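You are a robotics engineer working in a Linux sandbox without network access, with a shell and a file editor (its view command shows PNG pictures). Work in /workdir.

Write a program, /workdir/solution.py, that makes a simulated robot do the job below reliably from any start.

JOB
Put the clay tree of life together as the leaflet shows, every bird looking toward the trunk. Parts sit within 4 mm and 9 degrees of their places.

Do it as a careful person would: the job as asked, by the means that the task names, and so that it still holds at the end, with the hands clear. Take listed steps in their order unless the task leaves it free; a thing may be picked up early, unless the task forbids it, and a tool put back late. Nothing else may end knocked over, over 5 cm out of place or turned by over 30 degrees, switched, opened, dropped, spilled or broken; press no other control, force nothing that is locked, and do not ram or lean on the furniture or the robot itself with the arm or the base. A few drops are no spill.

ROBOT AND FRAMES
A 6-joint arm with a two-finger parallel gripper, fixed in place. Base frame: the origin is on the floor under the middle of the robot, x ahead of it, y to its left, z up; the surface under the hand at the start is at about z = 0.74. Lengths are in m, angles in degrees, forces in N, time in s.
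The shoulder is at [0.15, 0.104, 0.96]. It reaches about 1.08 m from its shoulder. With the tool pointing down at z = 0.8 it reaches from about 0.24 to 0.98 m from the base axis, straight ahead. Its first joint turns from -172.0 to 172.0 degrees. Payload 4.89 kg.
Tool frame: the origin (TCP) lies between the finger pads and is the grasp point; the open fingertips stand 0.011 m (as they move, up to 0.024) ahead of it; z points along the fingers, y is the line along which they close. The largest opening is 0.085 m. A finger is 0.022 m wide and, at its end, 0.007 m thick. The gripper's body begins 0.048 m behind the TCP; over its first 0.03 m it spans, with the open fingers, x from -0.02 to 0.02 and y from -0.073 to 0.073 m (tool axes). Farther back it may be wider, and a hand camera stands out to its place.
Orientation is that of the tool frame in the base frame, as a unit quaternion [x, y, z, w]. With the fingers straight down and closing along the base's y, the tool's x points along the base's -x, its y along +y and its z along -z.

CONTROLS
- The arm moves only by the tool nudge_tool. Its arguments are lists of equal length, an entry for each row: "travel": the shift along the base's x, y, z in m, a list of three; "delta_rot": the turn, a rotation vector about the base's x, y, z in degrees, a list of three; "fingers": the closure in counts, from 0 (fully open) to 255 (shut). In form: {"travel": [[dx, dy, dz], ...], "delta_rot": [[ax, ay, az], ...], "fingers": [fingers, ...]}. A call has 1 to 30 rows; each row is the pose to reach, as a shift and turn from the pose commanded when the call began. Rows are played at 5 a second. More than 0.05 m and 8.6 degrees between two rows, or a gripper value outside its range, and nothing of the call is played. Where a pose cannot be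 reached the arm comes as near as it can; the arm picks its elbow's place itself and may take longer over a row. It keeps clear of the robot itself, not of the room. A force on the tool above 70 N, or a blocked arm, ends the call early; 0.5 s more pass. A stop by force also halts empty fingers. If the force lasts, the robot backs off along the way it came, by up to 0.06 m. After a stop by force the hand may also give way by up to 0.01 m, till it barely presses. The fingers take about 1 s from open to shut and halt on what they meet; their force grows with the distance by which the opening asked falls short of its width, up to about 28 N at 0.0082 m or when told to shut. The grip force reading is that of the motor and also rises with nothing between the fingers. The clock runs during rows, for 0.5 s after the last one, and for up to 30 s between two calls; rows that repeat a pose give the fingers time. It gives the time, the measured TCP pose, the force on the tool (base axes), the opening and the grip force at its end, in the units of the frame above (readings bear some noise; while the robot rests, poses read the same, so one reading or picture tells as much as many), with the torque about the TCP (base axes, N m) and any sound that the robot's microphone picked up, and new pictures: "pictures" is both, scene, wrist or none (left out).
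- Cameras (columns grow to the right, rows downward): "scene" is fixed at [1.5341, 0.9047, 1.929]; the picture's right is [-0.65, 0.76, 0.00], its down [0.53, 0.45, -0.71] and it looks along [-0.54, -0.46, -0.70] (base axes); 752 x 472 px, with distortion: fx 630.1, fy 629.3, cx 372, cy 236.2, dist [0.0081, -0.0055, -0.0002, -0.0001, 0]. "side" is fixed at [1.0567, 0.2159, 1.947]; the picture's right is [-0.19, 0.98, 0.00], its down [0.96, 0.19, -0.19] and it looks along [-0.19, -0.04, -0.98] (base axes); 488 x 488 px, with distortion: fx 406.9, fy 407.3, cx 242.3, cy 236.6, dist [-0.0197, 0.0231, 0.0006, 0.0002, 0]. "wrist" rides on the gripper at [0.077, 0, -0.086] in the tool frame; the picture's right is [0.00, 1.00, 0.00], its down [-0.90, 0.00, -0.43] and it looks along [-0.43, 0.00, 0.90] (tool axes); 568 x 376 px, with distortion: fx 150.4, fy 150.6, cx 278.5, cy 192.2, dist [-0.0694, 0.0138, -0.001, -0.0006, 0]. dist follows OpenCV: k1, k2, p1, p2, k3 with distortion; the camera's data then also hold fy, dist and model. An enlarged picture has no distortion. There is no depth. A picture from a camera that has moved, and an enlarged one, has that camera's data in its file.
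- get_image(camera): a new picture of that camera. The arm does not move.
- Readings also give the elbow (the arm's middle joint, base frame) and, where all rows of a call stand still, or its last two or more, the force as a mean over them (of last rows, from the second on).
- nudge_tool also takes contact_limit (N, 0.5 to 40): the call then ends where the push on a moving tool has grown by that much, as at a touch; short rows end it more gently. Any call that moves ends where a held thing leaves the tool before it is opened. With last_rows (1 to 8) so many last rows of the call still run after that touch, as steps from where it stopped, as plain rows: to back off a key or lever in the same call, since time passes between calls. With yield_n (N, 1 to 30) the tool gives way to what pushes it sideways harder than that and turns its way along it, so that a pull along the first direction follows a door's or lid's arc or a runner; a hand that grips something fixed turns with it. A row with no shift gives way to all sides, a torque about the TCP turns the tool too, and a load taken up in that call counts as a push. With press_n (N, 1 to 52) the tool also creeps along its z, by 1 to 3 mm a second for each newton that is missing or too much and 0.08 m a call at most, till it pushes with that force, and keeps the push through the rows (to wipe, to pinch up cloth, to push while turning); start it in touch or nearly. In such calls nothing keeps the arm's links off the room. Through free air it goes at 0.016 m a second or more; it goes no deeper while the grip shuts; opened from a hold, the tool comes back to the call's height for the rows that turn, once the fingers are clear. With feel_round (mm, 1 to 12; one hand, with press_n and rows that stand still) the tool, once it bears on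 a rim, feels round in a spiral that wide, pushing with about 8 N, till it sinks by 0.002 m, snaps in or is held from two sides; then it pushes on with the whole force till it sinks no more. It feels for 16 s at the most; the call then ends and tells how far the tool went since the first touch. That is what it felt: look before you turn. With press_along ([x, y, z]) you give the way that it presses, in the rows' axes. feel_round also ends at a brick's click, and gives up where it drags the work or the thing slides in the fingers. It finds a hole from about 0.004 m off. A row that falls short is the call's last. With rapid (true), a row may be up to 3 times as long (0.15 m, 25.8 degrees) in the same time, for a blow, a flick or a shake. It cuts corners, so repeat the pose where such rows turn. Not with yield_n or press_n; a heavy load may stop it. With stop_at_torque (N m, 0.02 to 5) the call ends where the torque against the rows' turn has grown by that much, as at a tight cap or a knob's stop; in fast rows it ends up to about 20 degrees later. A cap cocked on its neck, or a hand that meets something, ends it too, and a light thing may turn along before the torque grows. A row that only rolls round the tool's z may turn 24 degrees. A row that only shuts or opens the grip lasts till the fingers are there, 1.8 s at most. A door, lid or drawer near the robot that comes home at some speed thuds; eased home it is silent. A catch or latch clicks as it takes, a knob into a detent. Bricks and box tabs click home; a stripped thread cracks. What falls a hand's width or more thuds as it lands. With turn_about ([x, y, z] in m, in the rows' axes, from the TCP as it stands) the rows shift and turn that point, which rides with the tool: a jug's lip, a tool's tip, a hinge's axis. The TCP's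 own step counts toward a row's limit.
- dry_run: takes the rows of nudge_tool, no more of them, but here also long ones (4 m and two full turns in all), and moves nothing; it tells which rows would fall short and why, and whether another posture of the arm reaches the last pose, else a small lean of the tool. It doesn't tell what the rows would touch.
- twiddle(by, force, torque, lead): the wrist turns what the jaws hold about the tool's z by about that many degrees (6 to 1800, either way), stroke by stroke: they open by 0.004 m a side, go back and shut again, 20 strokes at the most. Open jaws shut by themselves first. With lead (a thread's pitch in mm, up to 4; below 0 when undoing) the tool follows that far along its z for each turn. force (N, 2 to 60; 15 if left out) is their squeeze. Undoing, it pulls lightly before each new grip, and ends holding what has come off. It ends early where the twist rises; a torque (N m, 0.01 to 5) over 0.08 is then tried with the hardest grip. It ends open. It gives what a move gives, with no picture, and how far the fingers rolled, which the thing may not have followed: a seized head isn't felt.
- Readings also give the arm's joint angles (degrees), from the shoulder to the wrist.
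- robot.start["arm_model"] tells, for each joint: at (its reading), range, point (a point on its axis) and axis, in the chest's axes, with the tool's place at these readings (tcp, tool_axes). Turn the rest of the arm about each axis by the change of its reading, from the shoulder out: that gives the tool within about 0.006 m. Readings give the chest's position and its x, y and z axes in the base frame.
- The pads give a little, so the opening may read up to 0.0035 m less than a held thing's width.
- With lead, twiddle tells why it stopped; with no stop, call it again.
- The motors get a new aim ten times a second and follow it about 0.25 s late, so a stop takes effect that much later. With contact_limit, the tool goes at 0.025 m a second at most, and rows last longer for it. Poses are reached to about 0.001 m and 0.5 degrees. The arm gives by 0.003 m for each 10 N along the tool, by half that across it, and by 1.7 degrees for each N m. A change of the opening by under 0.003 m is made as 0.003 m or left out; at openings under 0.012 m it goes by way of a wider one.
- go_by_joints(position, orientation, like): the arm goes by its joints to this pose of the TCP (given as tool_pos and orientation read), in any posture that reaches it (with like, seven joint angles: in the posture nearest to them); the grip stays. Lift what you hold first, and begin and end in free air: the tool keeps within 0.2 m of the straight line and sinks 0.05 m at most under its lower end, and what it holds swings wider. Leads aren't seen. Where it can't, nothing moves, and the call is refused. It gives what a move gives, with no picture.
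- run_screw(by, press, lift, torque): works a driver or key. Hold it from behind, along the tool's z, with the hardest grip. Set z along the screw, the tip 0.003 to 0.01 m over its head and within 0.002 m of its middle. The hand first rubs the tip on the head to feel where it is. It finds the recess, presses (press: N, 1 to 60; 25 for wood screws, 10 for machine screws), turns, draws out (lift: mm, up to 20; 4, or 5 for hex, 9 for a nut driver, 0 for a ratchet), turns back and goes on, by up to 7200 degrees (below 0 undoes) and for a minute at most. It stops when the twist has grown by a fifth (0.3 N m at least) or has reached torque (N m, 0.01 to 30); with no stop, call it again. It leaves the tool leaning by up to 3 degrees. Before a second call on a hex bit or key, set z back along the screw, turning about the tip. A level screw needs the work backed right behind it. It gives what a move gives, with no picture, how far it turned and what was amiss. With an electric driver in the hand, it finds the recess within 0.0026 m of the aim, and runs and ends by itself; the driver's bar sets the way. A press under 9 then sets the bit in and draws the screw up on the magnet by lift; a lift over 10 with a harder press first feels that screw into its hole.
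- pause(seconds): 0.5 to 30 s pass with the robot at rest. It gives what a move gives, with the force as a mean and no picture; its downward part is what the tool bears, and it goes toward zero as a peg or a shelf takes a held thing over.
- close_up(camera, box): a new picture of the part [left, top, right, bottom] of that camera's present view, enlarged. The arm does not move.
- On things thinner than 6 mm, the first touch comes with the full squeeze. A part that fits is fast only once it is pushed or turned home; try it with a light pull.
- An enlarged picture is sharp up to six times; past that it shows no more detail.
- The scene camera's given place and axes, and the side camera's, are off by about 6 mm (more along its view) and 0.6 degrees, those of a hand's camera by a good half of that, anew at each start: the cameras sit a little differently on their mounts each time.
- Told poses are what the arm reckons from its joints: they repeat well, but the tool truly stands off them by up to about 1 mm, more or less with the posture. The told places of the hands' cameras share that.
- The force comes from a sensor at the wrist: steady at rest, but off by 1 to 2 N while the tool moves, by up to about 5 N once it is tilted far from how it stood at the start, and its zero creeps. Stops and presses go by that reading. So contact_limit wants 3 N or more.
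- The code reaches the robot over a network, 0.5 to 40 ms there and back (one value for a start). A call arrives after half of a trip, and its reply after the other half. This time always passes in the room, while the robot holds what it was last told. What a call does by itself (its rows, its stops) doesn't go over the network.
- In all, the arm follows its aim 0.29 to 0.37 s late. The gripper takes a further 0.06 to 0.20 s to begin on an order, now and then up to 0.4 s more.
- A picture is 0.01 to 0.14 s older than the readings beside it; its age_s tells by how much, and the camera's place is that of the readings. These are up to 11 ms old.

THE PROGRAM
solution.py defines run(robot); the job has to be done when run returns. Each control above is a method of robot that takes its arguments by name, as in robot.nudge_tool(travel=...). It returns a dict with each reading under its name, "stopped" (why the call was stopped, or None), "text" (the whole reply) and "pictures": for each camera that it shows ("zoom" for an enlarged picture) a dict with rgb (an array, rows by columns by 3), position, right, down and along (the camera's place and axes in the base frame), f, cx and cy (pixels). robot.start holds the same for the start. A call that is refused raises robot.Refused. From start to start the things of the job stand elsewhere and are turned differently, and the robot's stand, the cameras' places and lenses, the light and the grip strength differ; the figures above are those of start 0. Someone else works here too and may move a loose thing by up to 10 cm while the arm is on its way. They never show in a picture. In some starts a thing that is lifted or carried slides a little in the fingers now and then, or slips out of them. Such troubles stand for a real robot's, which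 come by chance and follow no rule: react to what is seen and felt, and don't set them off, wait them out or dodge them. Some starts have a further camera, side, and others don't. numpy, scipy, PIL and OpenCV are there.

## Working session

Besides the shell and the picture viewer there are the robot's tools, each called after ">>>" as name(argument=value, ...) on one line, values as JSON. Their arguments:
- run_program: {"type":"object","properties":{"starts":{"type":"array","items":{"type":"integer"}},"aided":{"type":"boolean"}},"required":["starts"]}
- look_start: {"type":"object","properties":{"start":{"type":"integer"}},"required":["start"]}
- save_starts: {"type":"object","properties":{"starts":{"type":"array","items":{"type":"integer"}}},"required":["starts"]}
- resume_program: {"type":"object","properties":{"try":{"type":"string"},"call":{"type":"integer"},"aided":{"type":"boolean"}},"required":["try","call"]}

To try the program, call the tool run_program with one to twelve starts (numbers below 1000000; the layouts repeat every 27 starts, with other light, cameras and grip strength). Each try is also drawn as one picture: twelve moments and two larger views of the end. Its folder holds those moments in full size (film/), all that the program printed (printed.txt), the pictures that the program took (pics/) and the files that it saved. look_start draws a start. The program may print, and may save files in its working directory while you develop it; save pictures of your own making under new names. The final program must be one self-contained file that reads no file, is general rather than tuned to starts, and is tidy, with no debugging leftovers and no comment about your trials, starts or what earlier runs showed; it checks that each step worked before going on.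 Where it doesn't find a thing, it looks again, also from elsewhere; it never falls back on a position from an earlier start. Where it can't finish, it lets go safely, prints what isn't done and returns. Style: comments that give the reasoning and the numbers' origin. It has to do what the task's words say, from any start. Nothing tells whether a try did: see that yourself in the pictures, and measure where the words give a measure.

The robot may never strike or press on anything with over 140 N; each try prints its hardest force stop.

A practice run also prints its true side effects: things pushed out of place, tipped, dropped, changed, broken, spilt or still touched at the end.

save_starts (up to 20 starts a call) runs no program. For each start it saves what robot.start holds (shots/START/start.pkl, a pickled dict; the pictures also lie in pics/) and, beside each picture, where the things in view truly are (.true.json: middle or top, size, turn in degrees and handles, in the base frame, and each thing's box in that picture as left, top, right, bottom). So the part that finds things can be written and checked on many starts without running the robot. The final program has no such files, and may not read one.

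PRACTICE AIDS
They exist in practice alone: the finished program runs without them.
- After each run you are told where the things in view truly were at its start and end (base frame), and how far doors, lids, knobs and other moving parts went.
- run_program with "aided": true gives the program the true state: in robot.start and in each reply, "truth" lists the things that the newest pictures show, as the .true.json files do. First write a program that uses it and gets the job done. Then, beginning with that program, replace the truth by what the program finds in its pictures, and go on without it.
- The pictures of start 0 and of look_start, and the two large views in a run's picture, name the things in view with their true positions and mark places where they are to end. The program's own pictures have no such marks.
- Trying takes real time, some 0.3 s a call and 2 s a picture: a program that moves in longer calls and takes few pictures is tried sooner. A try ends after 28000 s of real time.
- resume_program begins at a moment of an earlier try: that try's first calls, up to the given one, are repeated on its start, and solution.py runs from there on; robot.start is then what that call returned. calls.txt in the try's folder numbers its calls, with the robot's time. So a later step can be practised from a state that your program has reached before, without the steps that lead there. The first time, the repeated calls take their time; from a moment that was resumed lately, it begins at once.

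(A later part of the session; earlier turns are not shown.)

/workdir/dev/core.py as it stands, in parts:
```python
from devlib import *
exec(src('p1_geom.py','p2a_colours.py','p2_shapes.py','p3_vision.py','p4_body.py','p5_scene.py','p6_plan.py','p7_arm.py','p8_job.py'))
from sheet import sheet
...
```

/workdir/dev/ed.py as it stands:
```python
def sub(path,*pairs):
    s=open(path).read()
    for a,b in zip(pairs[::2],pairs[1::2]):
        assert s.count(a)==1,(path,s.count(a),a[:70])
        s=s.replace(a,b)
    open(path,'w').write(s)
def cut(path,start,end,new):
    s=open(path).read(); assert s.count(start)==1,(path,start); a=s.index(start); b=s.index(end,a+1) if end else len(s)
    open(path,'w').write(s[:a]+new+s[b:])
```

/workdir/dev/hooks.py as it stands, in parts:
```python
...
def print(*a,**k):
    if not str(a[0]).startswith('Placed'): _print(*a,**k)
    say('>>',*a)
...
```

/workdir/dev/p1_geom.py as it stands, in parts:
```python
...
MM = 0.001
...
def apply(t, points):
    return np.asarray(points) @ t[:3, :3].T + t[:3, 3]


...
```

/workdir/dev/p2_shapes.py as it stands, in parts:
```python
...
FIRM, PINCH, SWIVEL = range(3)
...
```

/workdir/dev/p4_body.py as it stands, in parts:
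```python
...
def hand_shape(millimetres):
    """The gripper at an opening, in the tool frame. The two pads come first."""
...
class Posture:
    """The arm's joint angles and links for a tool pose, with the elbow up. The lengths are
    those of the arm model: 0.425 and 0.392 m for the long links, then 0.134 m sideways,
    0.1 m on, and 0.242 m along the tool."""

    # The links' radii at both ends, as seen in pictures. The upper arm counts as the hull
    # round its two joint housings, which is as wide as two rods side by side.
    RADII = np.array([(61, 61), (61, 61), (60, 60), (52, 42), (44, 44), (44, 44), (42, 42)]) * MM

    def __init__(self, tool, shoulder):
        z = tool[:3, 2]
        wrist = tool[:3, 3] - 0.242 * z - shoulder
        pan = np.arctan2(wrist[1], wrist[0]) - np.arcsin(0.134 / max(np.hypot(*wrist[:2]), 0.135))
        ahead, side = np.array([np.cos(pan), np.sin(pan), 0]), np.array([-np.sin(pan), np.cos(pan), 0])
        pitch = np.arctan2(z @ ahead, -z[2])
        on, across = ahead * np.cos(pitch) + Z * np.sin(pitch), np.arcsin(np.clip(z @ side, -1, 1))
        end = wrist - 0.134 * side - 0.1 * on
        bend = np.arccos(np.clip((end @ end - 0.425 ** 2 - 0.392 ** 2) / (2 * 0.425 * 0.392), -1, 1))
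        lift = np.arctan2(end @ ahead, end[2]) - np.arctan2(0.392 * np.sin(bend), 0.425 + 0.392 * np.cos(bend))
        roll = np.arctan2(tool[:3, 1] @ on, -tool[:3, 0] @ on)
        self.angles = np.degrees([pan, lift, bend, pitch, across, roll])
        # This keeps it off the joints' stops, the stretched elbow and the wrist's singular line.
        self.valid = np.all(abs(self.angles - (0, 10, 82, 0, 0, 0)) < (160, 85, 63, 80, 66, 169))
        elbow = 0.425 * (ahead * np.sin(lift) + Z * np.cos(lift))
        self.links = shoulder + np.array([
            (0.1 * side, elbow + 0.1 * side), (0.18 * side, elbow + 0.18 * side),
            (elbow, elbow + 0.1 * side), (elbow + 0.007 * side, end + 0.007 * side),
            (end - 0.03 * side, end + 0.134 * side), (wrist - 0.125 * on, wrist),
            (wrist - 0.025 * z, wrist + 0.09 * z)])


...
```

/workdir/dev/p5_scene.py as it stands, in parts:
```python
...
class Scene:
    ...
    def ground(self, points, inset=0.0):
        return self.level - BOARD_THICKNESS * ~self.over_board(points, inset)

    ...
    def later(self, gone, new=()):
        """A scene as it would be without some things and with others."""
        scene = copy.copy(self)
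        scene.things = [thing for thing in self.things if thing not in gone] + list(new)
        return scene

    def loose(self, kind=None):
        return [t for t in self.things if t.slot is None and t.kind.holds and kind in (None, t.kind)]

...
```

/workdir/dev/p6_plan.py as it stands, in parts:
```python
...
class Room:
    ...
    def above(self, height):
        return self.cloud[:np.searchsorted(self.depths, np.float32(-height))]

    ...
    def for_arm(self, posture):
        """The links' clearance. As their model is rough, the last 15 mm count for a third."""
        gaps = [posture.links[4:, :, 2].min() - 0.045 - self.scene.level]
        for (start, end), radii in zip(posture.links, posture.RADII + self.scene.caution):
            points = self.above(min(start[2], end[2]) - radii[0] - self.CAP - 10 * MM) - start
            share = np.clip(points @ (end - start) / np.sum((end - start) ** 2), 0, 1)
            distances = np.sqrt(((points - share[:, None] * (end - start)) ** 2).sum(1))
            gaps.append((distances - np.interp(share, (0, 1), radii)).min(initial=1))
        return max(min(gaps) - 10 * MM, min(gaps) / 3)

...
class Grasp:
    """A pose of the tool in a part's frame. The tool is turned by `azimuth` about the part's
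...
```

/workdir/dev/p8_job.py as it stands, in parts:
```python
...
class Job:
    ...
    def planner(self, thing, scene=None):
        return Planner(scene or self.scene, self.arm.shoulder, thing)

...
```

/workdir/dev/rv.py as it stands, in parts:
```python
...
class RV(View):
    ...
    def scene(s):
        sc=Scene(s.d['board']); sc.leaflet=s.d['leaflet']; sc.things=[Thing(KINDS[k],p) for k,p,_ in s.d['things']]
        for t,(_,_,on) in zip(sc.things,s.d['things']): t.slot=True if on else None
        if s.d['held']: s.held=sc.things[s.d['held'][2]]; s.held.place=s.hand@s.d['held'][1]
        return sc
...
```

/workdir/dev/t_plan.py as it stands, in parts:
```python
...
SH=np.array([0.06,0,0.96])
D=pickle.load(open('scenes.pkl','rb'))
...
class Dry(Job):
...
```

```bash
cd /workdir/dev; sed -n 1,330p p8_job.py
```

```text
# ---------------------------------------------------------------------------
# The job
# ---------------------------------------------------------------------------

class GiveUp(Exception):
    """Nothing more can be tried."""


def cube(point, half):
    return point + CORNERS * half


def about(point, axis, degrees):
    """A turn about an axis through a point."""
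    return pose(point) @ turn(axis, degrees) @ pose(-point)


class Job:
    TABLE = 0.74  # as told; the foot later gives the board's true level
    # Where (mm; toward the trunk, and across) to aim at a joint, try by try. A bough that is
    # pressed tips outward, which mends an aim too far out but not one too far in.
    AIMS = [(-0.2, 0), (-0.2, 0), (-1, 0), (0.6, 0), (-0.2, 0.9), (-0.2, -0.9), (-1.8, 0), (1.4, 0)]

    def __init__(self, robot):
        self.robot, self.arm = robot, Arm(robot)
        self.scene = Scene(pose((2, 0, self.TABLE + BOARD_THICKNESS)))
        self.root = Slot('foot', None, 0, 0, 0)
        self.steps = leaflet_steps(self.root)
        self.move, self.grip = None, None  # the move under way, and its thing's pose in the tool frame
        self.cleared = set()  # the slots before which room has been made
        self.strangers = 0  # how often something unknown was seen beside the part for this slot

    # ----- Getting about -----

    @property
    def load(self):
        return self.scene.held and (self.scene.held.shape, self.grip)

    def room(self):
        return Room(self.scene, self.arm.shoulder)

    def planner(self, thing, scene=None):
        return Planner(scene or self.scene, self.arm.shoulder, thing)

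    def travel(self, goal, opening=None):
        """Goes to a pose through free air. False if there is no way."""
        arm = self.arm
        routes = self.room().routes(arm.aim, goal, max(arm.width, opening or 0), self.load)
        path = next(filter(arm.can_follow, itertools.islice(routes, 12)), None)
        if path:
            if opening:
                arm.prepare_fingers(opening)
            arm.follow(path, 0.03 if self.load else 0.045)
        return bool(path)

    def go(self, goal, opening=None):
        if not self.travel(goal, opening):
            raise Mishap('there is no free way for the hand')

    def look_from(self, point, distance, azimuth, zenith, points):
        """A list with one view of the points, taken from about that direction; empty if there is no such place."""
        arm = self.arm
        opening = arm.width if self.load else WIDTHS[-1] * MM
        places = self.room().viewpoints(point, distance, azimuth, zenith, arm.mount[:3, 3], opening)
        for tool in itertools.islice(places, 6):
            if self.travel(tool, None if self.load else opening):
                return [arm.look(points, self.load)]
        return []

    # ----- Finding things -----

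    def overview(self, round_):
        """Views of the whole board and the table round it; each round looks from other sides."""
        board = self.scene.board
        plans = ([(x, 0, 90, 15) for x in (-0.36, -0.12, 0.12, 0.36)],
                 [(x, 0, 90 - 70 * np.sign(x), 25) for x in (-0.48, -0.27, -0.09, 0.09, 0.27, 0.48)],
                 [(x, -0.05, 90 + 90 * np.sign(x), 38) for x in (-0.5, -0.3, -0.05, 0.05, 0.3, 0.5)])
        plan = plans[round_][::1 if apply(inverse(board), self.arm.tool[:3, 3])[0] < 0 else -1]
        views = [view for x, y, azimuth, zenith in plan for view in
                 self.look_from(apply(board, (x, y, 0)), 0.43, heading(board[:3, 0]) + azimuth, zenith,
                                apply(board, (x, y, 0) + CORNERS * (0.19, 0.23, 0)))]
        if not views:
            raise Mishap('there is no free way for the hand')
        return views

    def locate_board(self):
        """From a fixed camera or, failing that, with the hand's camera from high above."""
        level, arm, views = self.scene.level, self.arm, []
        merit, board = highest(find_board([View(picture)], level, arm.shoulder)
                               for name, picture in self.robot.start['pictures'].items() if name != 'wrist')
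        for pan in (0, 40, -40):
            if merit < 0.9 and self.travel(shifted(turn(Z, pan) @ pose((0.55, 0, 0.25), DOWN), arm.shoulder)):
                views.append(View(self.robot.get_image(camera='wrist')['pictures']['wrist']))
                merit, board = highest([(merit, board), find_board(views, level, arm.shoulder)])
        if merit < 0.5:
            raise GiveUp('the board was not found')
        return board

    def fit_board(self, views):
        scene = self.scene
        info = trust((30, 30, 0.01), (0.01, 0.01, 3))
        scene.board = fit(BOARD, scene.board, views, scene.screens(), (25, 12, 6, 3), info=info).place
        scene.leaflet = find_leaflet(views, scene.board).place

    def views_round_foot(self):
        foot, ahead = self.scene.foot, heading(self.scene.board[:3, 1])
        sides = ((-140, 28), (-70, 8), (0, 25), (70, 8), (140, 25))
        sides = sides[::1 if Posture(self.arm.tool, self.arm.shoulder).angles[5] > 0 else -1]
        return [view for turned, zenith in sides for view in
                self.look_from(foot.centre, 0.24, ahead + turned, zenith, cube(foot.centre, (0.065, 0.065, 0.03)))]

    def calibrate_on_foot(self):
        """Measures the foot and the camera's mount together. False unless all views agree."""
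        arm, foot, views = self.arm, self.scene.foot, self.views_round_foot()
        place, correction = calibrate(foot.shape, foot.place, views, arm.correction)
        agreements = [fit(foot.shape, place, [view], (), (1,), info=trust(0.01, 0.01)).agreement for view in views]
        if len(views) < 3 or min(agreements) < 0.6:
            return False
        foot.place, arm.correction = tenon_direction(upright(place), views), correction
        foot.slot, self.root.thing = self.root, foot
        return True

    def first_survey(self):
        """Finds the board, the leaflet and the foot, sets the camera right on the foot, and finds the parts."""
        arm, scene = self.arm, self.scene
        arm.follow([shifted(arm.aim, Z * max(self.TABLE + 0.38 - arm.aim[2, 3], 0))])  # above the leaflet
        scene.board = self.locate_board()
        for round_ in (0, 0, 1, 2):
            views = self.overview(round_)
            arm.grey[:] = board_grey(views, scene.board)
            self.fit_board(views)
            scene.things = []
            # The camera is not yet set right, so the foot's edges match only in part.
            merit, place = scene.find_one(self.root.kind, scene.clues(views))
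            if merit > 0.2:
                scene.things = [Thing(self.root.kind, place)]
                if self.calibrate_on_foot():
                    break
        else:
            raise GiveUp('the foot was not found')
        for view in views:
            view.camera = view.told @ arm.correction
        scene.board[2, 3] = scene.foot.place[2, 3]
        self.fit_board(views)
        self.survey(views)

    def survey(self, views):
        """Finds the loose parts in an overview, and looks from other sides for any that are missing."""
        scene = self.scene
        scene.things = [t for t in scene.things if t.slot or not scene.has_vanished(t, views)]
        scene.search(views, scene.missing())
        for round_ in (1, 2):
            if scene.missing():
                scene.search(self.overview(round_), scene.missing())

    def inspect(self, thing):
        """Settles what a doubtful thing is and how it lies, from two sides."""
        scene, half = self.scene, thing.shape.radius + 25 * MM
        toward = heading(self.arm.shoulder - thing.centre)
        distance = max(0.22, 2.2 * thing.shape.radius)
        views = [view for turned in (-50, 50) for view in
                 self.look_from(thing.centre, distance, toward + turned, 32, cube(thing.centre, (half, half, 0.02)))]
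        scene.things.remove(thing)
        merit, place = scene.find_one(thing.kind, scene.clues(views), thing.centre)
        if merit < 0.68:
            scene.phantoms.append(thing)
            raise Mishap(f'what looked like the {thing.kind.name} is not')
        thing.place, thing.views, thing.doubtful = place, views, False
        scene.things.append(thing)

    def look_at(self, thing):
        half = min(thing.shape.radius, 0.1) + 12 * MM
        return self.arm.look(cube(thing.centre, (half, half, thing.shape.centre[2])))

    def confirm(self, thing):
        """Measures a loose thing from where the hand waits over it."""
        scene, kind, view = self.scene, thing.kind, self.look_at(thing)
        others, standing = scene.later([thing]), thing.stands
        clues = others.clues([view])
        spins = np.arange(0, kind.symmetry or 1, 180 if 'bough' in kind.name else 45) if standing else [0]
        merit, place = highest(others.judge(kind, thing.place @ turn(Z, spin), clues, others.shapes(),
                                            (5, 3, 2, 1), standing) for spin in spins)
        if merit < 0.7:
            scene.things.remove(thing)
            raise Mishap(f'the {kind.name} is no longer where it was')
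        if not standing:
            place = scene.settle(kind, place, [view] + thing.views, others.shapes(), (2, 1), False).place
        thing.place = place
        self.mind_strangers(view, thing.centre)

    def mind_strangers(self, view, point):
        """Asks for a new survey, though not time and again, if something unknown is near a point."""
        if self.strangers < 1 and self.scene.has_stranger(view, point):
            self.strangers += 1
            raise Mishap('something has come into the way')

    # ----- Taking and setting down -----

    def take(self, move):
        """Picks the thing up. False if it turned out to stand so that the move needs a new plan."""
        arm, scene, thing, grasp = self.arm, self.scene, move.thing, move.grasp
        planned = thing.place
        self.go(shifted(planned @ grasp.tool, move.way), grasp.opening)
        self.confirm(thing)
        distance, turned = apart(planned, thing.place)
        if distance > 5 * MM or turned > 15 or self.planner(thing).access(grasp)[1] is None:
            return False
        above = shifted(thing.place @ grasp.tool, move.way)
        arm.follow([above], 0.01)
        try:
            grip = self.close_on(move)
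        except Mishap:
            arm.move_fingers(grasp.opening)
            arm.follow([above], 0.015)
            raise
        finally:
            scene.things.remove(thing)
        scene.held, self.move, self.grip, thing.views = thing, move, grip, []
        arm.follow([shifted(arm.aim, move.way)], 0.012)
        return True

    def close_on(self, move):
        """Brings the fingers round the thing and shuts them; returns its pose in the tool frame.
        A last look just before the fingers get there shows whether it has been moved meanwhile."""
        arm, thing, grasp = self.arm, move.thing, move.grasp
        tool = thing.place @ grasp.tool
        for goal in (shifted(tool, unit(move.way) * min(grasp.overlap + 10 * MM, 0.08)), tool):
            if arm.feel(goal, 4 * MM, 4) and apart(arm.tool, goal)[0] > 2 * MM:
                raise Mishap(f'the hand met something on its way to the {thing.kind.name}')
            if goal is not tool:
                found = fit(thing.shape, thing.place, [self.look_at(thing)], self.scene.shapes(thing), (2, 1),
                            info=trust(1, 1))
                if found.count > 60 and found.agreement < 0.35:
                    raise Mishap(f'the {thing.kind.name} is no longer where it was')
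        grip = inverse(arm.tool) @ thing.place
        arm.move_fingers(0)
        if not grasp.holds_at(arm.width):
            raise Mishap(f'the fingers missed the {thing.kind.name}')
        return grip

    def look_at_load(self, points):
        """Measures how the thing sits in the fingers, in a view that takes in these points too;
        returns the view and the share of matching edges. One view hardly tells a shift toward the
        camera from a slide down the fingers, so the height is let go only where the rest won't fit."""
        arm, shape = self.arm, self.scene.held.shape
        near = shape.points[abs(shape.points[:, 0]) < 0.055][::7]
        view = arm.look(np.vstack([apply(arm.tool @ self.grip, 1.15 * (near - shape.centre) + shape.centre), points]))
        expected = view.hand @ self.grip
        frame = turn(Z, heading(view.hand[:3, 1]) - 90)  # upright, with y along the closing
        firm, slid, free = (fit(shape, expected, [view], (), spans, info=trust(shift, tilt, frame))
                            for spans, shift, tilt in (((2, 1), (1, 1, 0.03), (0.7, 0.7, 3)),
                                                       ((8, 5, 3, 2, 1), (0.1, 1, 5), (0.7, 0.7, 3)),
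                                                       ((8, 5, 3, 2, 1), (3, 2, 4), (3, 10, 12))))
        strayed = abs((firm.place - expected)[:3, 3] @ frame[:3, 0]) > 0.9 * MM
        merits = [firm.agreement - 0.06 * strayed, slid.agreement - 0.04, free.agreement - 0.08]
        found = (firm, slid, free)[np.argmax(merits)]
        if found.agreement > 0.35:
            self.grip = inverse(view.hand) @ found.place
        view.screens.append((shape, view.hand @ self.grip))
        return view, found.agreement

    def let_go(self, rise):
        arm, scene, thing = self.arm, self.scene, self.scene.held
        thing.place = arm.tool @ self.grip
        arm.move_fingers(self.move.grasp.opening)
        scene.things.append(thing)
        scene.held = None
        arm.follow([shifted(arm.aim, Z * rise)], 0.012)

    def set_down(self, move):
        """Puts the thing in the fingers on the board."""
        arm, scene, thing = self.arm, self.scene, self.scene.held
        self.go(shifted(move.goal @ inverse(self.grip), Z * LIFT))
        spot = apply(move.goal, thing.shape.centre)
        self.mind_strangers(self.look_at_load(cube(spot, (0.03, 0.03, 0)))[0], spot)
        tool = move.goal @ inverse(self.grip)
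        if self.room().at(tool, arm.width) < 0:  # it has slid so that the hand can't stand it straight
            tool = shifted(move.goal @ move.grasp.tool, Z * 5 * MM)
        arm.follow([shifted(tool, Z * LIFT)], 0.01)
        if not arm.feel(shifted(tool, Z * 4 * MM), 4 * MM, 4):
            arm.feel(shifted(tool, -Z * 6 * MM), 0.6 * MM, 3)
        if arm.tool[2, 3] > tool[2, 3] + 8 * MM or not self.move.grasp.holds_at(arm.width):
            arm.follow([shifted(tool, Z * LIFT)], 0.015)
            raise Mishap(f'the {thing.kind.name} could not be set down')
        self.let_go(LIFT)
        thing.place = scene.rested(thing.shape, thing.place if thing.tilt > 30 else upright(thing.place))
        self.confirm(thing)

    # ----- Measuring the tree -----

    def relocate(self, slot, place):
        """Gives a part on the tree a new pose, and takes along what it carries."""
        change = place @ inverse(slot.thing.place)
        for other in [self.root] + self.steps:
            if other.thing and other.rests_on(slot):
                other.thing.place = change @ other.thing.place

    def refit(self, slot, views):
        """Measures a part on the tree and returns the share of its edges that match. It stands
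        level at the height that the parts below give it, which one view could not tell as well.
        A bough may have swung by some degrees in the play of its joints; a trunk hardly shows its spin."""
        thing, start = slot.thing, upright(slot.thing.place)
        if slot.parent:
            start[2, 3] = slot.seat()[2, 3]
        info = trust((0.5, 0.5, 0.03), (0.03, 0.03, 0.1 if 'trunk' in thing.kind.name else 2))
        best = None
        for twist in (0, 2, -2, 4, -4) if 'bough' in thing.kind.name else (0,):
            self.relocate(slot, start @ turn(Z, twist))
            found = fit(thing.shape, thing.place, views, self.scene.shapes(thing), (4, 2, 1), info=info)
            best = found if best is None or found.agreement > best.agreement + 0.05 else best
            if best.agreement > 0.75:
                break
        self.relocate(slot, best.place if best.agreement > 0.35 else start)
        return best.agreement if best.count > 20 else 0.5  # what is hidden is taken on trust

    def views_of_tree(self):
        """Views of the whole tree from both of its broad sides."""
        foot = self.scene.foot.place
        top = max(slot.thing.centre[2] for slot in [self.root] + self.steps if slot.thing) - foot[2, 3] + 0.04
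        box = apply(foot, cube(Z * top / 2, (0.16, 0.04, top / 2)))
        return [view for side in (90, -90) for view in
                self.look_from(apply(foot, Z * top * 0.6), 0.3, heading(foot[:3, 0]) + side, 42, box)]

    def follow_tree(self, views):
        """Finds the foot anew after it has been moved, and its spin by the parts on it."""
        scene, foot = self.scene, self.scene.foot
        tree = [slot.thing for slot in [self.root] + self.steps if slot.thing]
        others = scene.later(tree)
```

```bash
cd /workdir/dev; sed -n 331,600p p8_job.py; cat t_plan.py ed.py
```

```text
        merit, place = others.find_one(foot.kind, others.clues(views))
        if merit < 0.4:
            raise Mishap('the foot was not found again')
        self.relocate(self.root, place)
        views = self.views_of_tree() if tree[1:] else self.views_round_foot()
        self.refit(self.root, views)

        def match(place):
            change = place @ inverse(foot.place)
            return sum(fit(t.shape, change @ t.place, views, (), (3, 2), info=trust(1, 1)).agreement for t in tree[1:])

        spun = [foot.place @ turn(Z, spin) for spin in range(0, 360, 30)]
        self.relocate(self.root, max(spun, key=match) if tree[1:] else tenon_direction(foot.place, views))

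    def audit(self):
        """Checks the tree from two sides. Slots whose parts are gone are emptied, and a part that
        left the fingers may have dropped into its slot. Returns the slots whose parts sit badly."""
        scene, views, due = self.scene, self.views_of_tree(), self.due()
        if due and due.parent.thing and due.kind in scene.missing():
            self.register(due, Thing(due.kind, due.seat()))
            scene.things.append(due.thing)
        filled, askew = [slot for slot in self.steps if slot.thing], []
        for slot in filled:
            thing = slot.thing
            self.refit(slot, views)
            if any(other.parent is slot for other in filled):
                continue  # the parts that it carries vouch for it
            found = fit(thing.shape, thing.place, views, scene.shapes(thing), (4, 2, 1), info=trust(2, 2))
            if found.agreement > 0.5 and slot.admits(found.place):
                continue
            if slot is due or scene.has_vanished(thing, views):
                scene.things.remove(thing)
                slot.thing = None
            elif found.count > 100:
                askew.append(slot)
        return askew

    # ----- Building -----

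    def due(self):
        return next((slot for slot in self.steps if slot.thing is None), None)

    def register(self, slot, thing):
        slot.thing, thing.slot = thing, slot

    def mount(self, move, slot):
        """Puts the thing in the fingers into its slot."""
        arm, thing, grasp = self.arm, self.scene.held, move.grasp
        way_round = turn(Z, heading((inverse(slot.seat()) @ move.goal)[:3, 0]))
        height = hover_height(thing.kind, grasp)
        for aim in self.AIMS:
            tool = slot.seat() @ way_round @ inverse(self.grip)
            # A pitched hand waits back along its fingers, or the part would hide its seat.
            if not (grasp.pitch > 0 and self.travel(shifted(tool, tool[:3, 2] * height / tool[2, 2]))):
                self.go(shifted(tool, Z * height))
            view, agreement = self.look_at_load(cube(slot.seat()[:3, 3], (0.022, 0.022, 0.012)))
            if agreement < 0.35:
                raise Mishap(f'the {thing.kind.name} is not in the fingers as it should be')
            if self.refit(slot.parent, [view]) < 0.35:
                raise Mishap(f'the {slot.parent.kind.name} is no longer where it was')
            tool = slot.seat() @ way_round @ inverse(self.grip)
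            inward = unit((self.scene.foot.place - slot.seat())[:3, 3] * (1, 1, 0)) if slot.lever else X
            tool = shifted(tool, (aim[0] * inward + aim[1] * np.cross(Z, inward)) * MM)
            if self.room().along(tool, grasp.opening, Z * height) < 0.5 * MM:
                raise Mishap(f'the {thing.kind.name} has slid too far in the fingers')
            arm.follow([shifted(tool, Z * height)], 0.015)
            if self.insert(tool, slot):
                break
            arm.follow([shifted(tool, Z * height)], 0.012)
        else:
            raise Mishap(f'the {thing.kind.name} would not go in')
        self.straighten(slot, self.grip)
        self.register(slot, thing)
        if not thing.kind.symmetry:  # a round part takes its seat's axes, to pass them on
            self.grip = self.grip @ inverse(way_round)
        self.let_go(height)
        if self.refit(slot, [self.look_at(thing)]) < 0.35 or not slot.admits(thing.place):
            raise Mishap(f'the {thing.kind.name} does not sit right')

    def insert(self, tool, slot):
        """Lowers the part onto its joint; True if it went all the way. The push lets the bevels
        guide it, and stays at a third of what tips the foot (12 N at the long bough's end)."""
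        arm = self.arm
        arm.home_in(shifted(tool, Z * (slot.depth + 2 * MM)))
        arm.feel(shifted(tool, -Z * MM), 0.8 * MM, np.interp(slot.lever, (0.05, 0.135), (8, 4)))
        gap = arm.tool[2, 3] - tool[2, 3]
        return gap < 4 * MM and self.move.grasp.holds_at(arm.width) and (slot.lever < 0.06 or self.is_on(slot, gap))

    def is_on(self, slot, gap):
        """Far out, a part that misses its joint just tips the tree in the play of its joints,
        and the hand feels nothing. So a view has to tell whether the part below has given way."""
        scene, below, seat = self.scene, slot.parent.thing, slot.seat()[:3, 3]
        view = self.arm.look(cube(seat + Z * 0.015, (0.06, 0.06, 0.02)), self.load)
        pivot = scene.foot.place[:3, 3] + Z * 0.6 * (seat[2] - scene.level)
        fits = []
        for drop in (-gap, slot.depth - gap):
            tipped = about(pivot, unit(np.cross(Z, seat - pivot)), np.degrees(drop / slot.lever))
            others = [(t.shape, tipped @ t.place) for t in scene.things if t.slot and t is not below]
            fits.append(fit(below.shape, tipped @ below.place, [view], others, (2, 1),
                            info=trust((1, 1, 0.03), (0.03, 0.03, 2))))
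        return fits[0].count < 25 or fits[0].agreement > fits[1].agreement + 0.15

    def swung_by(self, place):
        """How far (m, degrees) a pose far out on a bough is off the line of the foot's tenon."""
        x, y, _ = apply(inverse(self.scene.foot.place), place[:3, 3])
        return abs(y), np.degrees(np.arctan(y / x))

    def straighten(self, slot, grip):
        """Swings a bough that has turned in the play of its joints back in line with the foot,
        by a part far out on it that the hand holds. One degree is 2.4 mm at the cups."""
        if slot.lever > 0.06:
            distance, twist = self.swung_by(self.arm.tool @ grip)
            back = about(self.scene.foot.place[:3, 3], Z, -twist)
            if distance > 1.6 * MM and not self.arm.feel(back @ self.arm.aim, 0.8 * MM, 3):
                self.relocate(slot.bough, back @ slot.bough.thing.place)

    def true_up(self):
        """Takes hold of a part again to straighten its bough, the lower one first. False if all are straight."""
        arm = self.arm
        carriers = [slot.parent for slot in self.steps if slot.thing]
        outer = [slot for slot in self.steps if slot.thing and slot.lever > 0.06 and slot not in carriers]
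        for slot in sorted(outer, key=lambda slot: -slot.lever):
            thing = slot.thing
            if self.swung_by(slot.seat())[0] < 2.4 * MM or thing.shifts > 5:
                continue
            thing.shifts += 3
            move = self.planner(thing).best([g for g in grasps(thing.kind) if g.for_tree], lambda _: [(0, thing.place)])
            if move:
                self.go(shifted(thing.place @ move.grasp.tool, move.way), move.grasp.opening)
                if self.refit(slot, [self.look_at(thing)]) < 0.35:
                    raise Mishap(f'the {thing.kind.name} is no longer where it was')
                try:
                    self.straighten(slot, self.close_on(move))
                finally:
                    arm.move_fingers(move.grasp.opening)
                    arm.follow([shifted(arm.aim, move.way)], 0.012)
                return True
        return False

    def shift(self, things):
        """Moves one of these things to a free place on the board; False if none can be moved."""
        things = [thing for thing in things if thing.shifts < 4]
        moves = [self.planner(thing).onto_board() for thing in things]
        if not any(moves):
            moves = [self.planner(thing).turned_over_board() for thing in things if thing.tilt > 30]
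        if not any(moves):
            return False
        move = min(filter(None, moves), key=lambda move: move.cost + move.thing.shifts)
        if self.take(move):
            move.thing.shifts += 1
            self.set_down(move)
        return True

    def make_room(self):
        """Moves away a loose part that the tree would keep the arm from by the time of its turn;
        False if there is none."""
        scene = self.scene
        for thing in scene.loose():
            last = max(i for i, slot in enumerate(self.steps) if slot.kind is thing.kind)
            tree = [Thing(slot.kind, slot.seat()) for slot in self.steps[:last] if slot.thing is None]
            rest = [other for other in scene.loose() if other is not thing]
            if thing.shifts < 2:
                cost = self.planner(thing, scene.later(rest, tree)).grasp_cost(6)
                if cost > 1.5 and cost > self.planner(thing, scene.later(rest)).grasp_cost(5) + 0.8 and self.shift([thing]):
                    return True
        return False

    def advance(self, slot):
        """Does the next thing that brings a part into this slot."""
        scene = self.scene
        for thing in scene.loose():
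            if thing.doubtful:
                return self.inspect(thing)
        if 'trunk' in slot.kind.name and slot not in self.cleared:
            if self.make_room():
                return
            if slot.parent is not self.root:
                self.audit()  # the last chance to mend the lower tier
            if not self.true_up():
                self.cleared.add(slot)
            return
        things = scene.loose(slot.kind)
        if not things:
            raise Mishap(f'the {slot.kind.name} was not found')
        moves = [self.planner(thing).onto_tree(slot) for thing in things]
        if any(moves):
            move = min(filter(None, moves), key=lambda move: move.cost)
            if self.take(move):
                self.mount(move, slot)
                self.strangers = 0
                print(f'Placed the {slot.kind.name}.')
        elif not self.shift(things) and not any(self.shift([other]) for other in scene.neighbours(things)):
            raise GiveUp(f'the {slot.kind.name} cannot be taken')

    def empty_hand(self):
        """Sets down what the fingers still hold."""
        arm, scene = self.arm, self.scene
        if scene.held:
            scene.held.place = arm.tool @ self.grip
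            move = self.planner(scene.held).out_of_hand(self.move)
            if move is None:
                raise GiveUp(f'there is no room to set the {scene.held.kind.name} down')
            self.set_down(move)

    def recover(self):
        """Takes stock after a mishap: the fingers, the foot, the tree and the table."""
        arm, scene = self.arm, self.scene
        if arm.has_leant:
            arm.follow([shifted(arm.aim, Z * 0.03)], 0.012)
            scene.caution, arm.has_leant = scene.caution + 5 * MM, False
        if scene.held:
            arm.move_fingers(0)
            if not self.move.grasp.holds_at(arm.width):
                scene.held = None
        views = self.overview(0)
        foot = fit(scene.foot.shape, scene.foot.place, views, scene.shapes(scene.foot),
                   info=trust((1, 1, 0.03), (0.03, 0.03, 2)))
        distance, turned = apart(foot.place, scene.foot.place)
        if foot.agreement < 0.55 or distance > 1.5 * MM or turned > 1.5:
            self.follow_tree(views)
        if self.steps[0].thing or self.steps[0].kind in scene.missing():
            self.audit()
        self.survey(views)
        self.empty_hand()

    def build(self):
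        self.first_survey()
        mishaps = dict.fromkeys(self.steps + [None], 0)
        troubled = False
        for _ in range(120):
            slot = self.due()
            try:
                if troubled:
                    self.recover()
                elif slot:
                    self.advance(slot)
                else:
                    askew = self.audit()
                    if not self.due() and not self.true_up():
                        return askew
                troubled = False
            except Mishap as mishap:
                mishaps[slot] += 1
                if mishaps[slot] > 6:
                    raise GiveUp(mishap)
                print(f'Looking again: {mishap}.')
                troubled = True
        raise GiveUp('it took too many tries')

    def withdraw(self):
        """Leaves the hand empty, and high above everything."""
        arm = self.arm
        self.empty_hand()
        self.travel(shifted(arm.aim, Z * max(self.scene.level + 0.4 - arm.aim[2, 3], 0)))


def run(robot):
    job = Job(robot)
    try:
        askew = ', '.join(slot.kind.name for slot in job.build())
        print(f'All parts are on, but these may not sit right: {askew}.' if askew else 'The tree is complete.')
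    except (GiveUp, Mishap) as reason:
        left = ', '.join(slot.kind.name for slot in job.steps if slot.thing is None)
        print(f'Stopped because {reason}. Not placed: {left}.')
    try:
        job.withdraw()
    except (GiveUp, Mishap) as reason:
        print(f'The hand could not withdraw: {reason}.')
from core import *
SH=np.array([0.06,0,0.96])
D=pickle.load(open('scenes.pkl','rb'))
class FakeArm:
    shoulder=SH; width=0.085; has_leant=False
    aim=pose((0.55,0,1.12),DOWN)
    def can_follow(s,path):
        return all((lambda a:a[1]>-12 and a[2]>6)(Posture(p,SH).angles) for p in path[::4])
    def prepare_fingers(s,o): s.width=o
    def follow(s,path,pace=0): s.aim=s.tool=path[-1]
class Dry(Job):
    def __init__(s,b,lf,th):
        s.arm=FakeArm(); s.scene=Scene(b); s.scene.leaflet=lf; s.scene.things=[Thing(KINDS[k],p) for k,p in th]
        s.root=Slot('foot',None,0,0,0); s.steps=leaflet_steps(s.root); s.register(s.root,s.scene.foot); s.cleared=set(); s.move=s.grip=None; s.t0=time.time()
    def say(s,tag,m):
        g=m.grasp; dt=time.time()-s.t0; s.t0=time.time()
        if tag!='TREE' or m.cost>1.5 or dt>6: sys.stdout.write(f'  {tag} {m.thing.kind.name} ({s.due().kind.name}) c={m.cost:.1f} az={g.azimuth} p={g.pitch} w={g.width*1000:.0f} m={g.manner} tilt={m.thing.tilt:.0f} {np.round(apply(inverse(s.scene.board),m.thing.centre)[:2],2)}>{np.round(apply(inverse(s.scene.board),m.goal[:3,3])[:2],2)} {dt:.1f}s\n')
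    def take(s,m):
        s.go(shifted(m.thing.place@m.grasp.tool,m.way),m.grasp.opening)
        s.scene.things.remove(m.thing); s.scene.held=m.thing; s.grip=inverse(m.grasp.tool); s.move=m; s.arm.width=m.grasp.width; return True
    def drop(s,m,h):
        s.arm.aim=shifted(m.goal@m.grasp.tool,Z*h); s.arm.width=m.grasp.opening; s.scene.held=None; s.scene.things.append(m.thing)
    def set_down(s,m):
        s.go(shifted(m.goal@m.grasp.tool,Z*LIFT)); s.say('BOARD',m); s.drop(m,LIFT); m.thing.place=m.goal
    def mount(s,m,slot):
        h=hover_height(m.thing.kind,m.grasp); tool=m.goal@m.grasp.tool
        if not (m.grasp.pitch>0 and s.travel(shifted(tool,tool[:3,2]*h/tool[2,2]))): s.go(shifted(tool,Z*h))
        s.say('TREE',m); s.drop(m,h); m.thing.place=slot.seat(); s.register(slot,m.thing)
    def audit(s): return []
    def true_up(s): return False
import core
core.print=lambda *a:None
if __name__=='__main__':
  for k in map(int,sys.argv[1:]):
    print('--- layout',k,flush=True); J=Dry(*D[k])
    try:
        for _ in range(60):
            if J.due(): J.advance(J.due())
    except (GiveUp,Mishap) as e: print('  FAILED',e,J.due().kind.name)
def sub(path,*pairs):
    s=open(path).read()
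    for a,b in zip(pairs[::2],pairs[1::2]):
        assert s.count(a)==1,(path,s.count(a),a[:70])
        s=s.replace(a,b)
    open(path,'w').write(s)
def cut(path,start,end,new):
    s=open(path).read(); assert s.count(start)==1,(path,start); a=s.index(start); b=s.index(end,a+1) if end else len(s)
    open(path,'w').write(s[:a]+new+s[b:])
```

```bash
cd /workdir/dev; python - <<'E'
from ed import *
cut('p4_body.py',"    # The links' radii at both ends","    def __init__(self, tool, shoulder):","""    # Each link's radius (mm) at shares of its length: thin tubes between thick joint housings.
    PROFILES = [((0, 0.15, 0.3, 0.62, 0.87), (82, 80, 56, 56, 82)), ((0,), (60,)),
                ((0.16, 0.33, 0.76, 1), (58, 38, 38, 62)), ((0, 0.5, 0.75), (64, 58, 43)), ((0,), (43,)), ((0,), (42,))]

""")
sub('p4_body.py',"""            (0.1 * side, elbow + 0.1 * side), (0.18 * side, elbow + 0.18 * side),
            (elbow, elbow + 0.1 * side), (elbow + 0.007 * side, end + 0.007 * side),
            (end - 0.03 * side, end + 0.134 * side), (wrist - 0.125 * on, wrist),
            (wrist - 0.025 * z, wrist + 0.09 * z)])""","""            (0.138 * side, elbow + 0.138 * side), (elbow, elbow + 0.1 * side),
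            (elbow + 0.007 * side, end + 0.007 * side), (end - 0.005 * side, end + 0.134 * side),
            (wrist - 0.125 * on, wrist), (wrist - 0.025 * z, wrist + 0.09 * z)])""")
sub('p6_plan.py',"""        gaps = [posture.links[4:, :, 2].min() - 0.045 - self.scene.level]
        for (start, end), radii in zip(posture.links, posture.RADII + self.scene.caution):
            points = self.above(min(start[2], end[2]) - radii[0] - self.CAP - 10 * MM) - start
""","""        gaps = [posture.links[3:, :, 2].min() - 0.06 - self.scene.level]
        for (start, end), (shares, radii) in zip(posture.links, posture.PROFILES):
            radii = np.multiply(radii, MM) + self.scene.caution
            points = self.above(min(start[2], end[2]) - radii.max() - self.CAP - 10 * MM) - start
""","np.interp(share, (0, 1), radii)","np.interp(share, shares, radii)")
E
cat core.py devlib.py probe_links2.py; ls /workdir /workdir/shots | head -80
```

```text
from devlib import *
exec(src('p1_geom.py','p2a_colours.py','p2_shapes.py','p3_vision.py','p4_body.py','p5_scene.py','p6_plan.py','p7_arm.py','p8_job.py'))
from sheet import sheet
def truth(s):
    seen={}
    for f in sorted(glob.glob(f'/workdir/shots/{s}/pics/*.true.json')):
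        for t in json.load(open(f))['things']: seen[(t['name'],tuple(t['centre']))]=t
    return list(seen.values())
def draw(v,items,k=1):
    im=cv2.resize(v.rgb,None,fx=k,fy=k,interpolation=cv2.INTER_CUBIC)
    for sh,pl in items:
        o=outline(v,sh,pl,v.screens,60)
        if o is None: continue
        for p in o[0]: cv2.circle(im,tuple(int(round(a*4)) for a in (p+0.5)*k-0.5),2,(255,0,255),-1,cv2.LINE_AA,2)
    return im
import pickle,sys,json,glob,os,time
HERE=os.path.dirname(os.path.abspath(__file__))
def src(*names): return '\n'.join(open(os.path.join(HERE,n)).read() for n in names)

def run(robot):
    J=Job(robot); J.survey=lambda v:None; J.arm.has_leant=True; J.first_survey(); arm=J.arm; sc=J.scene; SH=arm.shoulder
    edge=apply(sc.leaflet,np.c_[np.linspace(-0.2105,0.2105,140),np.full(140,0.151),np.full(140,0.2615)])
    face=apply(sc.leaflet,LEAFLET.points)
    R=np.array([0.06,0.06,0.04,0.044,0.044,0.042])
    def dist(p,pts=edge):
        out=[]
        for (a,b) in ((p.links[0]+p.links[1])/2,*p.links[2:]):
            q=pts-a; s=np.clip(q@(b-a)/np.sum((b-a)**2),0,1); d=np.linalg.norm(q-s[:,None]*(b-a),axis=1); i=d.argmin(); out.append((d[i],s[i]))
        return np.array(out)
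    rng=np.random.default_rng(1); got={}; hand=hand_shape(85)
    for _ in range(6000):
        a=np.array([rng.uniform(-25,55),rng.uniform(0,70),rng.uniform(25,140),rng.uniform(-30,65),rng.uniform(-35,35),180])
        a[5]=rng.choice([-150,150,90,-90]); t=tool_at(a,SH); p=Posture(t,SH)
        g=dist(p)[:,0]-R
        if not p.valid or not 0.02<g.min()<0.06: continue
        for k in range(40):
            t=shifted(t,-Z*0.003); p=Posture(t,SH); d=dist(p); g=d[:,0]-R
            if g.min()<0: break
        else: continue
        i=g.argmin(); key=(i,int(d[i,1]*(8 if i in(0,2) else 3.99)))
        if i==1 or (i==2 and d[i,1]<0.72) or key in got or not p.valid or np.sort(g)[1]<(0.004 if i>2 else 0.0): continue
        low=shifted(t,-Z*0.025)
        if apply(low,hand.corners)[:,2].min()<0.86 or hand.gap(apply(inverse(low),face))<0.02 or (dist(p,face)[:,0]-R).min()<-0.004: continue
        if Posture(shifted(t,Z*0.08),SH).valid and p.links[4:,:,2].min()>0.92: got[key]=t
    out=[]
    for key,t in sorted(got.items()):
        if not J.travel(shifted(t,Z*0.075)): print('no way',key); continue
        arm.follow([shifted(t,Z*0.036)],0.01); lean=[]
        for k in range(34):
            u=shifted(t,Z*(0.036-0.0018*k)); r=robot.nudge_tool(**arm.rows([u])); arm.note(r); arm.aim=u
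            lean=[l for l in r['text'].splitlines() if 'leant' in l]
            if lean or r['stopped']: break
        p=Posture(arm.tool,SH); d=dist(p); out.append((arm.tool,lean))
        print(int(key[0]),np.round(p.angles).astype(int).tolist(),[(j,round(float(x)*1000),round(float(s),2)) for j,(x,s) in enumerate(d) if x<0.1],k,lean and lean[0][4:].replace('leant on something, up to',''))
        arm.aim=arm.tool; arm.follow([shifted(t,Z*0.075)],0.02)
    import pickle; pickle.dump((sc.leaflet,out),open('contacts.pkl','wb'))
/workdir:
dev
dev_bak_014
mont.py
pics
runs
shots
show_true.py
solution.py
start0

/workdir/shots:
0
1
10
108
109
11
110
111
112
113
114
115
116
117
119
12
13
2
3
32
4
5
54
55
56
57
58
59
6
60
61
62
63
64
65
66
67
7
8
81
82
83
84
85
86
87
88
89
9
90
91
92
93
94
```

```bash
cd /workdir; ls shots/12/ shots/12/pics; ls tries 2>/dev/null | tail -30
```

```text
shots/12/:
pics
start.pkl

shots/12/pics:
000_scene.json
000_scene.png
000_scene.true.json
000_side.json
000_side.png
000_side.true.json
000_wrist.json
000_wrist.png
000_wrist.true.json
```

```bash
cd /workdir/dev; export OMP_NUM_THREADS=1 OPENBLAS_NUM_THREADS=1; ls ../runs | tail -30; ls ../runs/014_start12 ../runs/014_start12/film | head -40; (timeout 560 python t_plan.py 12 9 2 0 1 7 > /tmp/pa.txt 2>&1 &) ; timeout 560 python t_plan.py 8 10 11 13 4 5 > /tmp/pb.txt 2>&1; cat /tmp/pa.txt /tmp/pb.txt
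```

```text
011_start5
011_start7
012_start1
012_start5
012_start7
012_start9
013_start1
013_start5
013_start7
013_start9
014_start0
014_start10
014_start11
014_start12
014_start13
014_start2
014_start3
014_start32
014_start33
014_start34
014_start4
014_start8
017_start10
018_start2
019_start2
020_start2
021_start12
022_start12
023_start12
023_start2
../runs/014_start12:
calls.txt
film
film.png
log.txt
pics
printed.txt
solution.py
views.pkl

../runs/014_start12/film:
00_0s.png
01_25s.png
02_72s.png
03_100s.png
04_130s.png
05_166s.png
06_215s.png
07_269s.png
08_336s.png
09_420s.png
10_522s.png
11_628s.png
--- layout 12
  BOARD orange flower (short trunk) c=0.4 az=0 p=-10 w=18 m=0 tilt=0 [ 0.27 -0.02]>[-0.38  0.06] 3.4s
  BOARD white bird (short trunk) c=0.4 az=180 p=-10 w=18 m=0 tilt=0 [ 0.13 -0.1 ]>[0.12 0.12] 4.1s
  TREE short trunk (short trunk) c=0.4 az=0 p=-10 w=34 m=0 tilt=0 [ 0.06 -0.14]>[0.   0.04] 11.5s
  TREE cup (cup) c=1.9 az=165 p=20 w=28 m=0 tilt=0 [ 0.3  -0.07]>[0.14 0.04] 0.5s
  TREE tall trunk (tall trunk) c=0.9 az=30 p=20 w=34 m=0 tilt=0 [ 0.24 -0.1 ]>[0.   0.04] 15.8s
  FAILED the sun cannot be taken sun
--- layout 9
  BOARD sun (short trunk) c=0.6 az=270 p=-90 w=32 m=1 tilt=102 [0.49 0.11]>[-0.42 -0.05] 4.0s
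  BOARD sun (sun) c=4.2 az=90 p=60 w=64 m=1 tilt=102 [-0.38 -0.04]>[-0.38 -0.04] 5.7s
--- layout 2
  BOARD cup (short trunk) c=0.0 az=270 p=-90 w=28 m=0 tilt=90 [-0.06 -0.2 ]>[-0.28 -0.05] 2.5s
  BOARD cup (cup) c=2.1 az=270 p=-50 w=28 m=0 tilt=90 [-0.28 -0.06]>[-0.28 -0.06] 0.5s
  TREE orange flower (orange flower) c=2.3 az=180 p=20 w=18 m=0 tilt=0 [ 0.28 -0.13]>[0.05 0.04] 0.6s
  TREE white bird (white bird) c=1.7 az=180 p=20 w=18 m=0 tilt=0 [0.2  0.01]>[0.09 0.04] 0.7s
--- layout 0
--- layout 8
  BOARD sun (short trunk) c=0.8 az=0 p=-20 w=14 m=0 tilt=0 [ 0.3 -0.1]>[0.14 0.12] 4.8s
  BOARD white bird (short trunk) c=0.7 az=195 p=-10 w=18 m=2 tilt=0 [ 0.11 -0.14]>[-0.28  0.06] 3.9s
  BOARD orange flower (orange flower) c=1.0 az=270 p=-10 w=32 m=1 tilt=0 [ 0.23 -0.12]>[-0.34  0.12] 0.3s
  BOARD white bird (white bird) c=0.7 az=90 p=-90 w=18 m=1 tilt=96 [0.46 0.1 ]>[-0.3   0.03] 2.4s
  BOARD white bird (white bird) c=4.2 az=270 p=70 w=43 m=1 tilt=96 [-0.28  0.04]>[-0.28  0.04] 1.7s
--- layout 10
  BOARD pink flower (pink flower) c=1.0 az=270 p=10 w=32 m=1 tilt=0 [-0.23  0.18]>[-0.34  0.12] 0.5s
--- layout 11
  TREE white bird (white bird) c=1.7 az=0 p=-10 w=18 m=0 tilt=0 [ 0.1  -0.12]>[0.09 0.04] 0.6s
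--- layout 13
  TREE short trunk (short trunk) c=0.0 az=255 p=0 w=34 m=0 tilt=0 [-0.17  0.01]>[-0.    0.04] 6.4s
  BOARD blue bird (blue bird) c=0.8 az=270 p=0 w=43 m=1 tilt=0 [-0.07 -0.18]>[-0.2 -0.1] 0.2s
  TREE tall trunk (tall trunk) c=0.0 az=285 p=0 w=34 m=0 tilt=0 [0.17 0.14]>[-0.    0.04] 7.9s
  TREE short bough (short bough) c=2.6 az=270 p=30 w=18 m=0 tilt=21 [0.44 0.01]>[-0.    0.04] 2.1s
--- layout 4
  BOARD orange flower (short trunk) c=2.2 az=255 p=-100 w=18 m=1 tilt=99 [ 0.47 -0.02]>[0.28 0.12] 2.6s
  BOARD orange flower (orange flower) c=4.0 az=270 p=-50 w=32 m=1 tilt=99 [0.3  0.12]>[0.3  0.12] 1.7s
--- layout 5
```

View /workdir/shots/12/pics/000_scene.png

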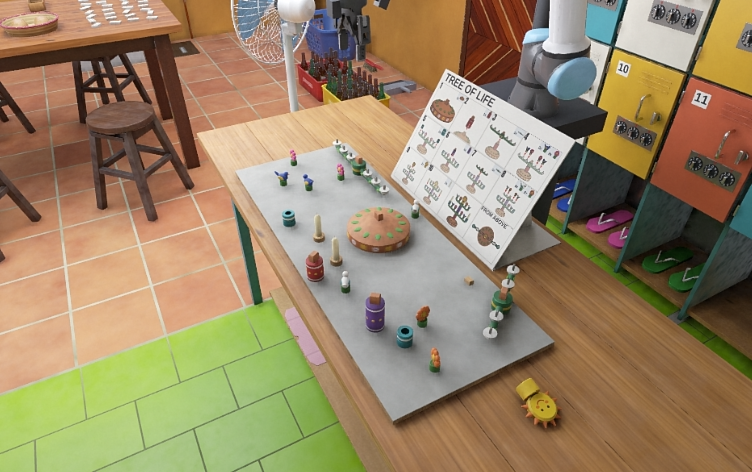

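```bash
cd /workdir/dev; export OMP_NUM_THREADS=1 OPENBLAS_NUM_THREADS=1; cat > t_x.py <<'E'
from t_plan import *
J=Dry(*D[12]); sc=J.scene
sun=[t for t in sc.things if t.kind.name=='sun'][0]
print(np.round(sun.place,3)); print('leaflet corners',apply(sc.leaflet,[(-.21,.151,.26),(.21,.151,.26)]).round(3))
P=J.planner(sun,sc.later([t for t in sc.loose() if t is not sun]))
out=[]
for hold in [(11,5,32,None,0,PINCH),(44, 8, 64, [90], 1.5, PINCH)]:
  for az in range(0,360,5):
    if hold[0]==44 and abs(az%180-90)>30: continue
    for pitch in range(-170,171,5):
        g=Grasp(sun.shape,hold,az,pitch,4,0,0); t=sun.place@g.tool; p=Posture(t,SH)
        if not np.all(abs(p.angles-(0,10,82,0,0,0))<(160,85,75,85,70,190)): continue
        for deep,aside in ((4,0),(4,4),(4,-4),(3,7.5),(3,-7.5),(8,0)):
            g=Grasp(sun.shape,hold,az,pitch,deep,aside,0); t=sun.place@g.tool; p=Posture(t,SH)
            if g.opening is None: continue
            hand=hand_shape(round(g.opening/MM)); c=apply(t,hand.corners); gr=(c[:,2]-sc.ground(c,-3*MM)).min()
            if gr<0: continue
            out.append((P.without.for_arm(p),hold[0],az,pitch,deep,aside,gr,p.angles.round(0),p.valid)); break
out.sort(key=lambda o:-o[0])
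for o in out[:25]: print(round(o[0]*1000,1),o[1:6],round(o[6]*1000,1),o[7],o[8])
E
python t_x.py; cat /tmp/pa.txt | tail -4; tail -3 /tmp/pb.txt; pgrep -fa t_plan
```

```text
[[-1.    -0.005 -0.019  0.728]
 [-0.019  0.208  0.978  0.732]
 [-0.001  0.978 -0.208  0.76 ]
 [ 0.     0.     0.     1.   ]]
leaflet corners [[0.434 0.056 1.004]
 [0.433 0.476 1.004]]
-1.7 (11, 70, 130, 4, 0) 1.2 [ 37.  73.  41.  30.  14. 120.] True
-1.7 (11, 250, -130, 4, 0) 1.2 [ 37.  73.  41.  30.  14. -60.] True
-2.0 (11, 65, 130, 4, -4) 1.0 [ 38.  72.  44.  34.  11. 118.] True
-2.0 (11, 245, -130, 4, 4) 1.0 [ 38.  72.  44.  34.  11. -62.] True
-2.1 (11, 70, 135, 4, 0) 0.5 [ 35.  73.  44.  33.  19. 120.] True
-2.1 (11, 250, -135, 4, 0) 0.5 [ 35.  73.  44.  33.  19. -60.] True
-2.1 (11, 65, 125, 4, 0) 0.0 [ 39.  73.  41.  32.   6. 119.] True
-2.1 (11, 245, -125, 4, 0) 0.0 [ 39.  73.  41.  32.   6. -61.] True
-2.4 (11, 65, 135, 4, -4) 0.6 [ 36.  72.  46.  36.  17. 118.] True
-2.4 (11, 245, -135, 4, 4) 0.6 [ 36.  72.  46.  36.  17. -62.] True
-2.5 (11, 70, 125, 4, 0) 1.9 [ 38.  74.  37.  28.   9. 121.] True
-2.5 (11, 250, -125, 4, 0) 1.9 [ 38.  74.  37.  28.   9. -59.] True
-2.7 (11, 75, 135, 4, 0) 2.5 [ 35.  73.  40.  29.  21. 122.] True
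-2.7 (11, 255, -135, 4, 0) 2.5 [ 35.  73.  40.  29.  21. -58.] True
-2.7 (11, 240, -130, 3, 7.5) 1.3 [ 38.  72.  46.  38.   9. -64.] True
-2.7 (11, 60, 130, 3, -7.5) 1.3 [ 38.  72.  46.  38.   9. 116.] True
-2.9 (11, 75, 130, 4, 0) 3.2 [ 36.  74.  37.  27.  16. 122.] True
-2.9 (11, 255, -130, 4, 0) 3.2 [ 36.  74.  37.  27.  16. -58.] True
-3.1 (11, 60, 125, 3, -7.5) 1.5 [ 40.  72.  44.  35.   4. 117.] True
-3.1 (11, 240, -125, 3, 7.5) 1.5 [ 40.  72.  44.  35.   4. -63.] True
-3.2 (11, 60, 135, 3, -7.5) 1.1 [ 37.  72.  48.  40.  14. 116.] True
-3.2 (11, 240, -135, 3, 7.5) 1.1 [ 37.  72.  48.  40.  14. -64.] True
-3.3 (11, 70, 140, 4, -4) 2.2 [ 34.  73.  45.  35.  24. 120.] True
-3.3 (11, 250, -140, 4, 4) 2.2 [ 34.  73.  45.  35.  24. -60.] True
-3.4 (11, 245, -120, 4, 0) 0.8 [ 40.  74.  37.  29.   1. -60.] True
  BOARD white bird (short trunk) c=4.2 az=210 p=-40 w=18 m=2 tilt=0 [ 0.42 -0.01]>[-0.38  0.06] 4.8s
  BOARD orange flower (orange flower) c=1.5 az=30 p=-20 w=18 m=2 tilt=0 [0.37 0.01]>[-0.28  0.  ] 0.9s
--- layout 1
--- layout 7
  BOARD orange flower (short trunk) c=2.2 az=255 p=-100 w=18 m=1 tilt=99 [ 0.47 -0.02]>[0.28 0.12] 2.6s
  BOARD orange flower (orange flower) c=4.0 az=270 p=-50 w=32 m=1 tilt=99 [0.3  0.12]>[0.3  0.12] 1.7s
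--- layout 5
```

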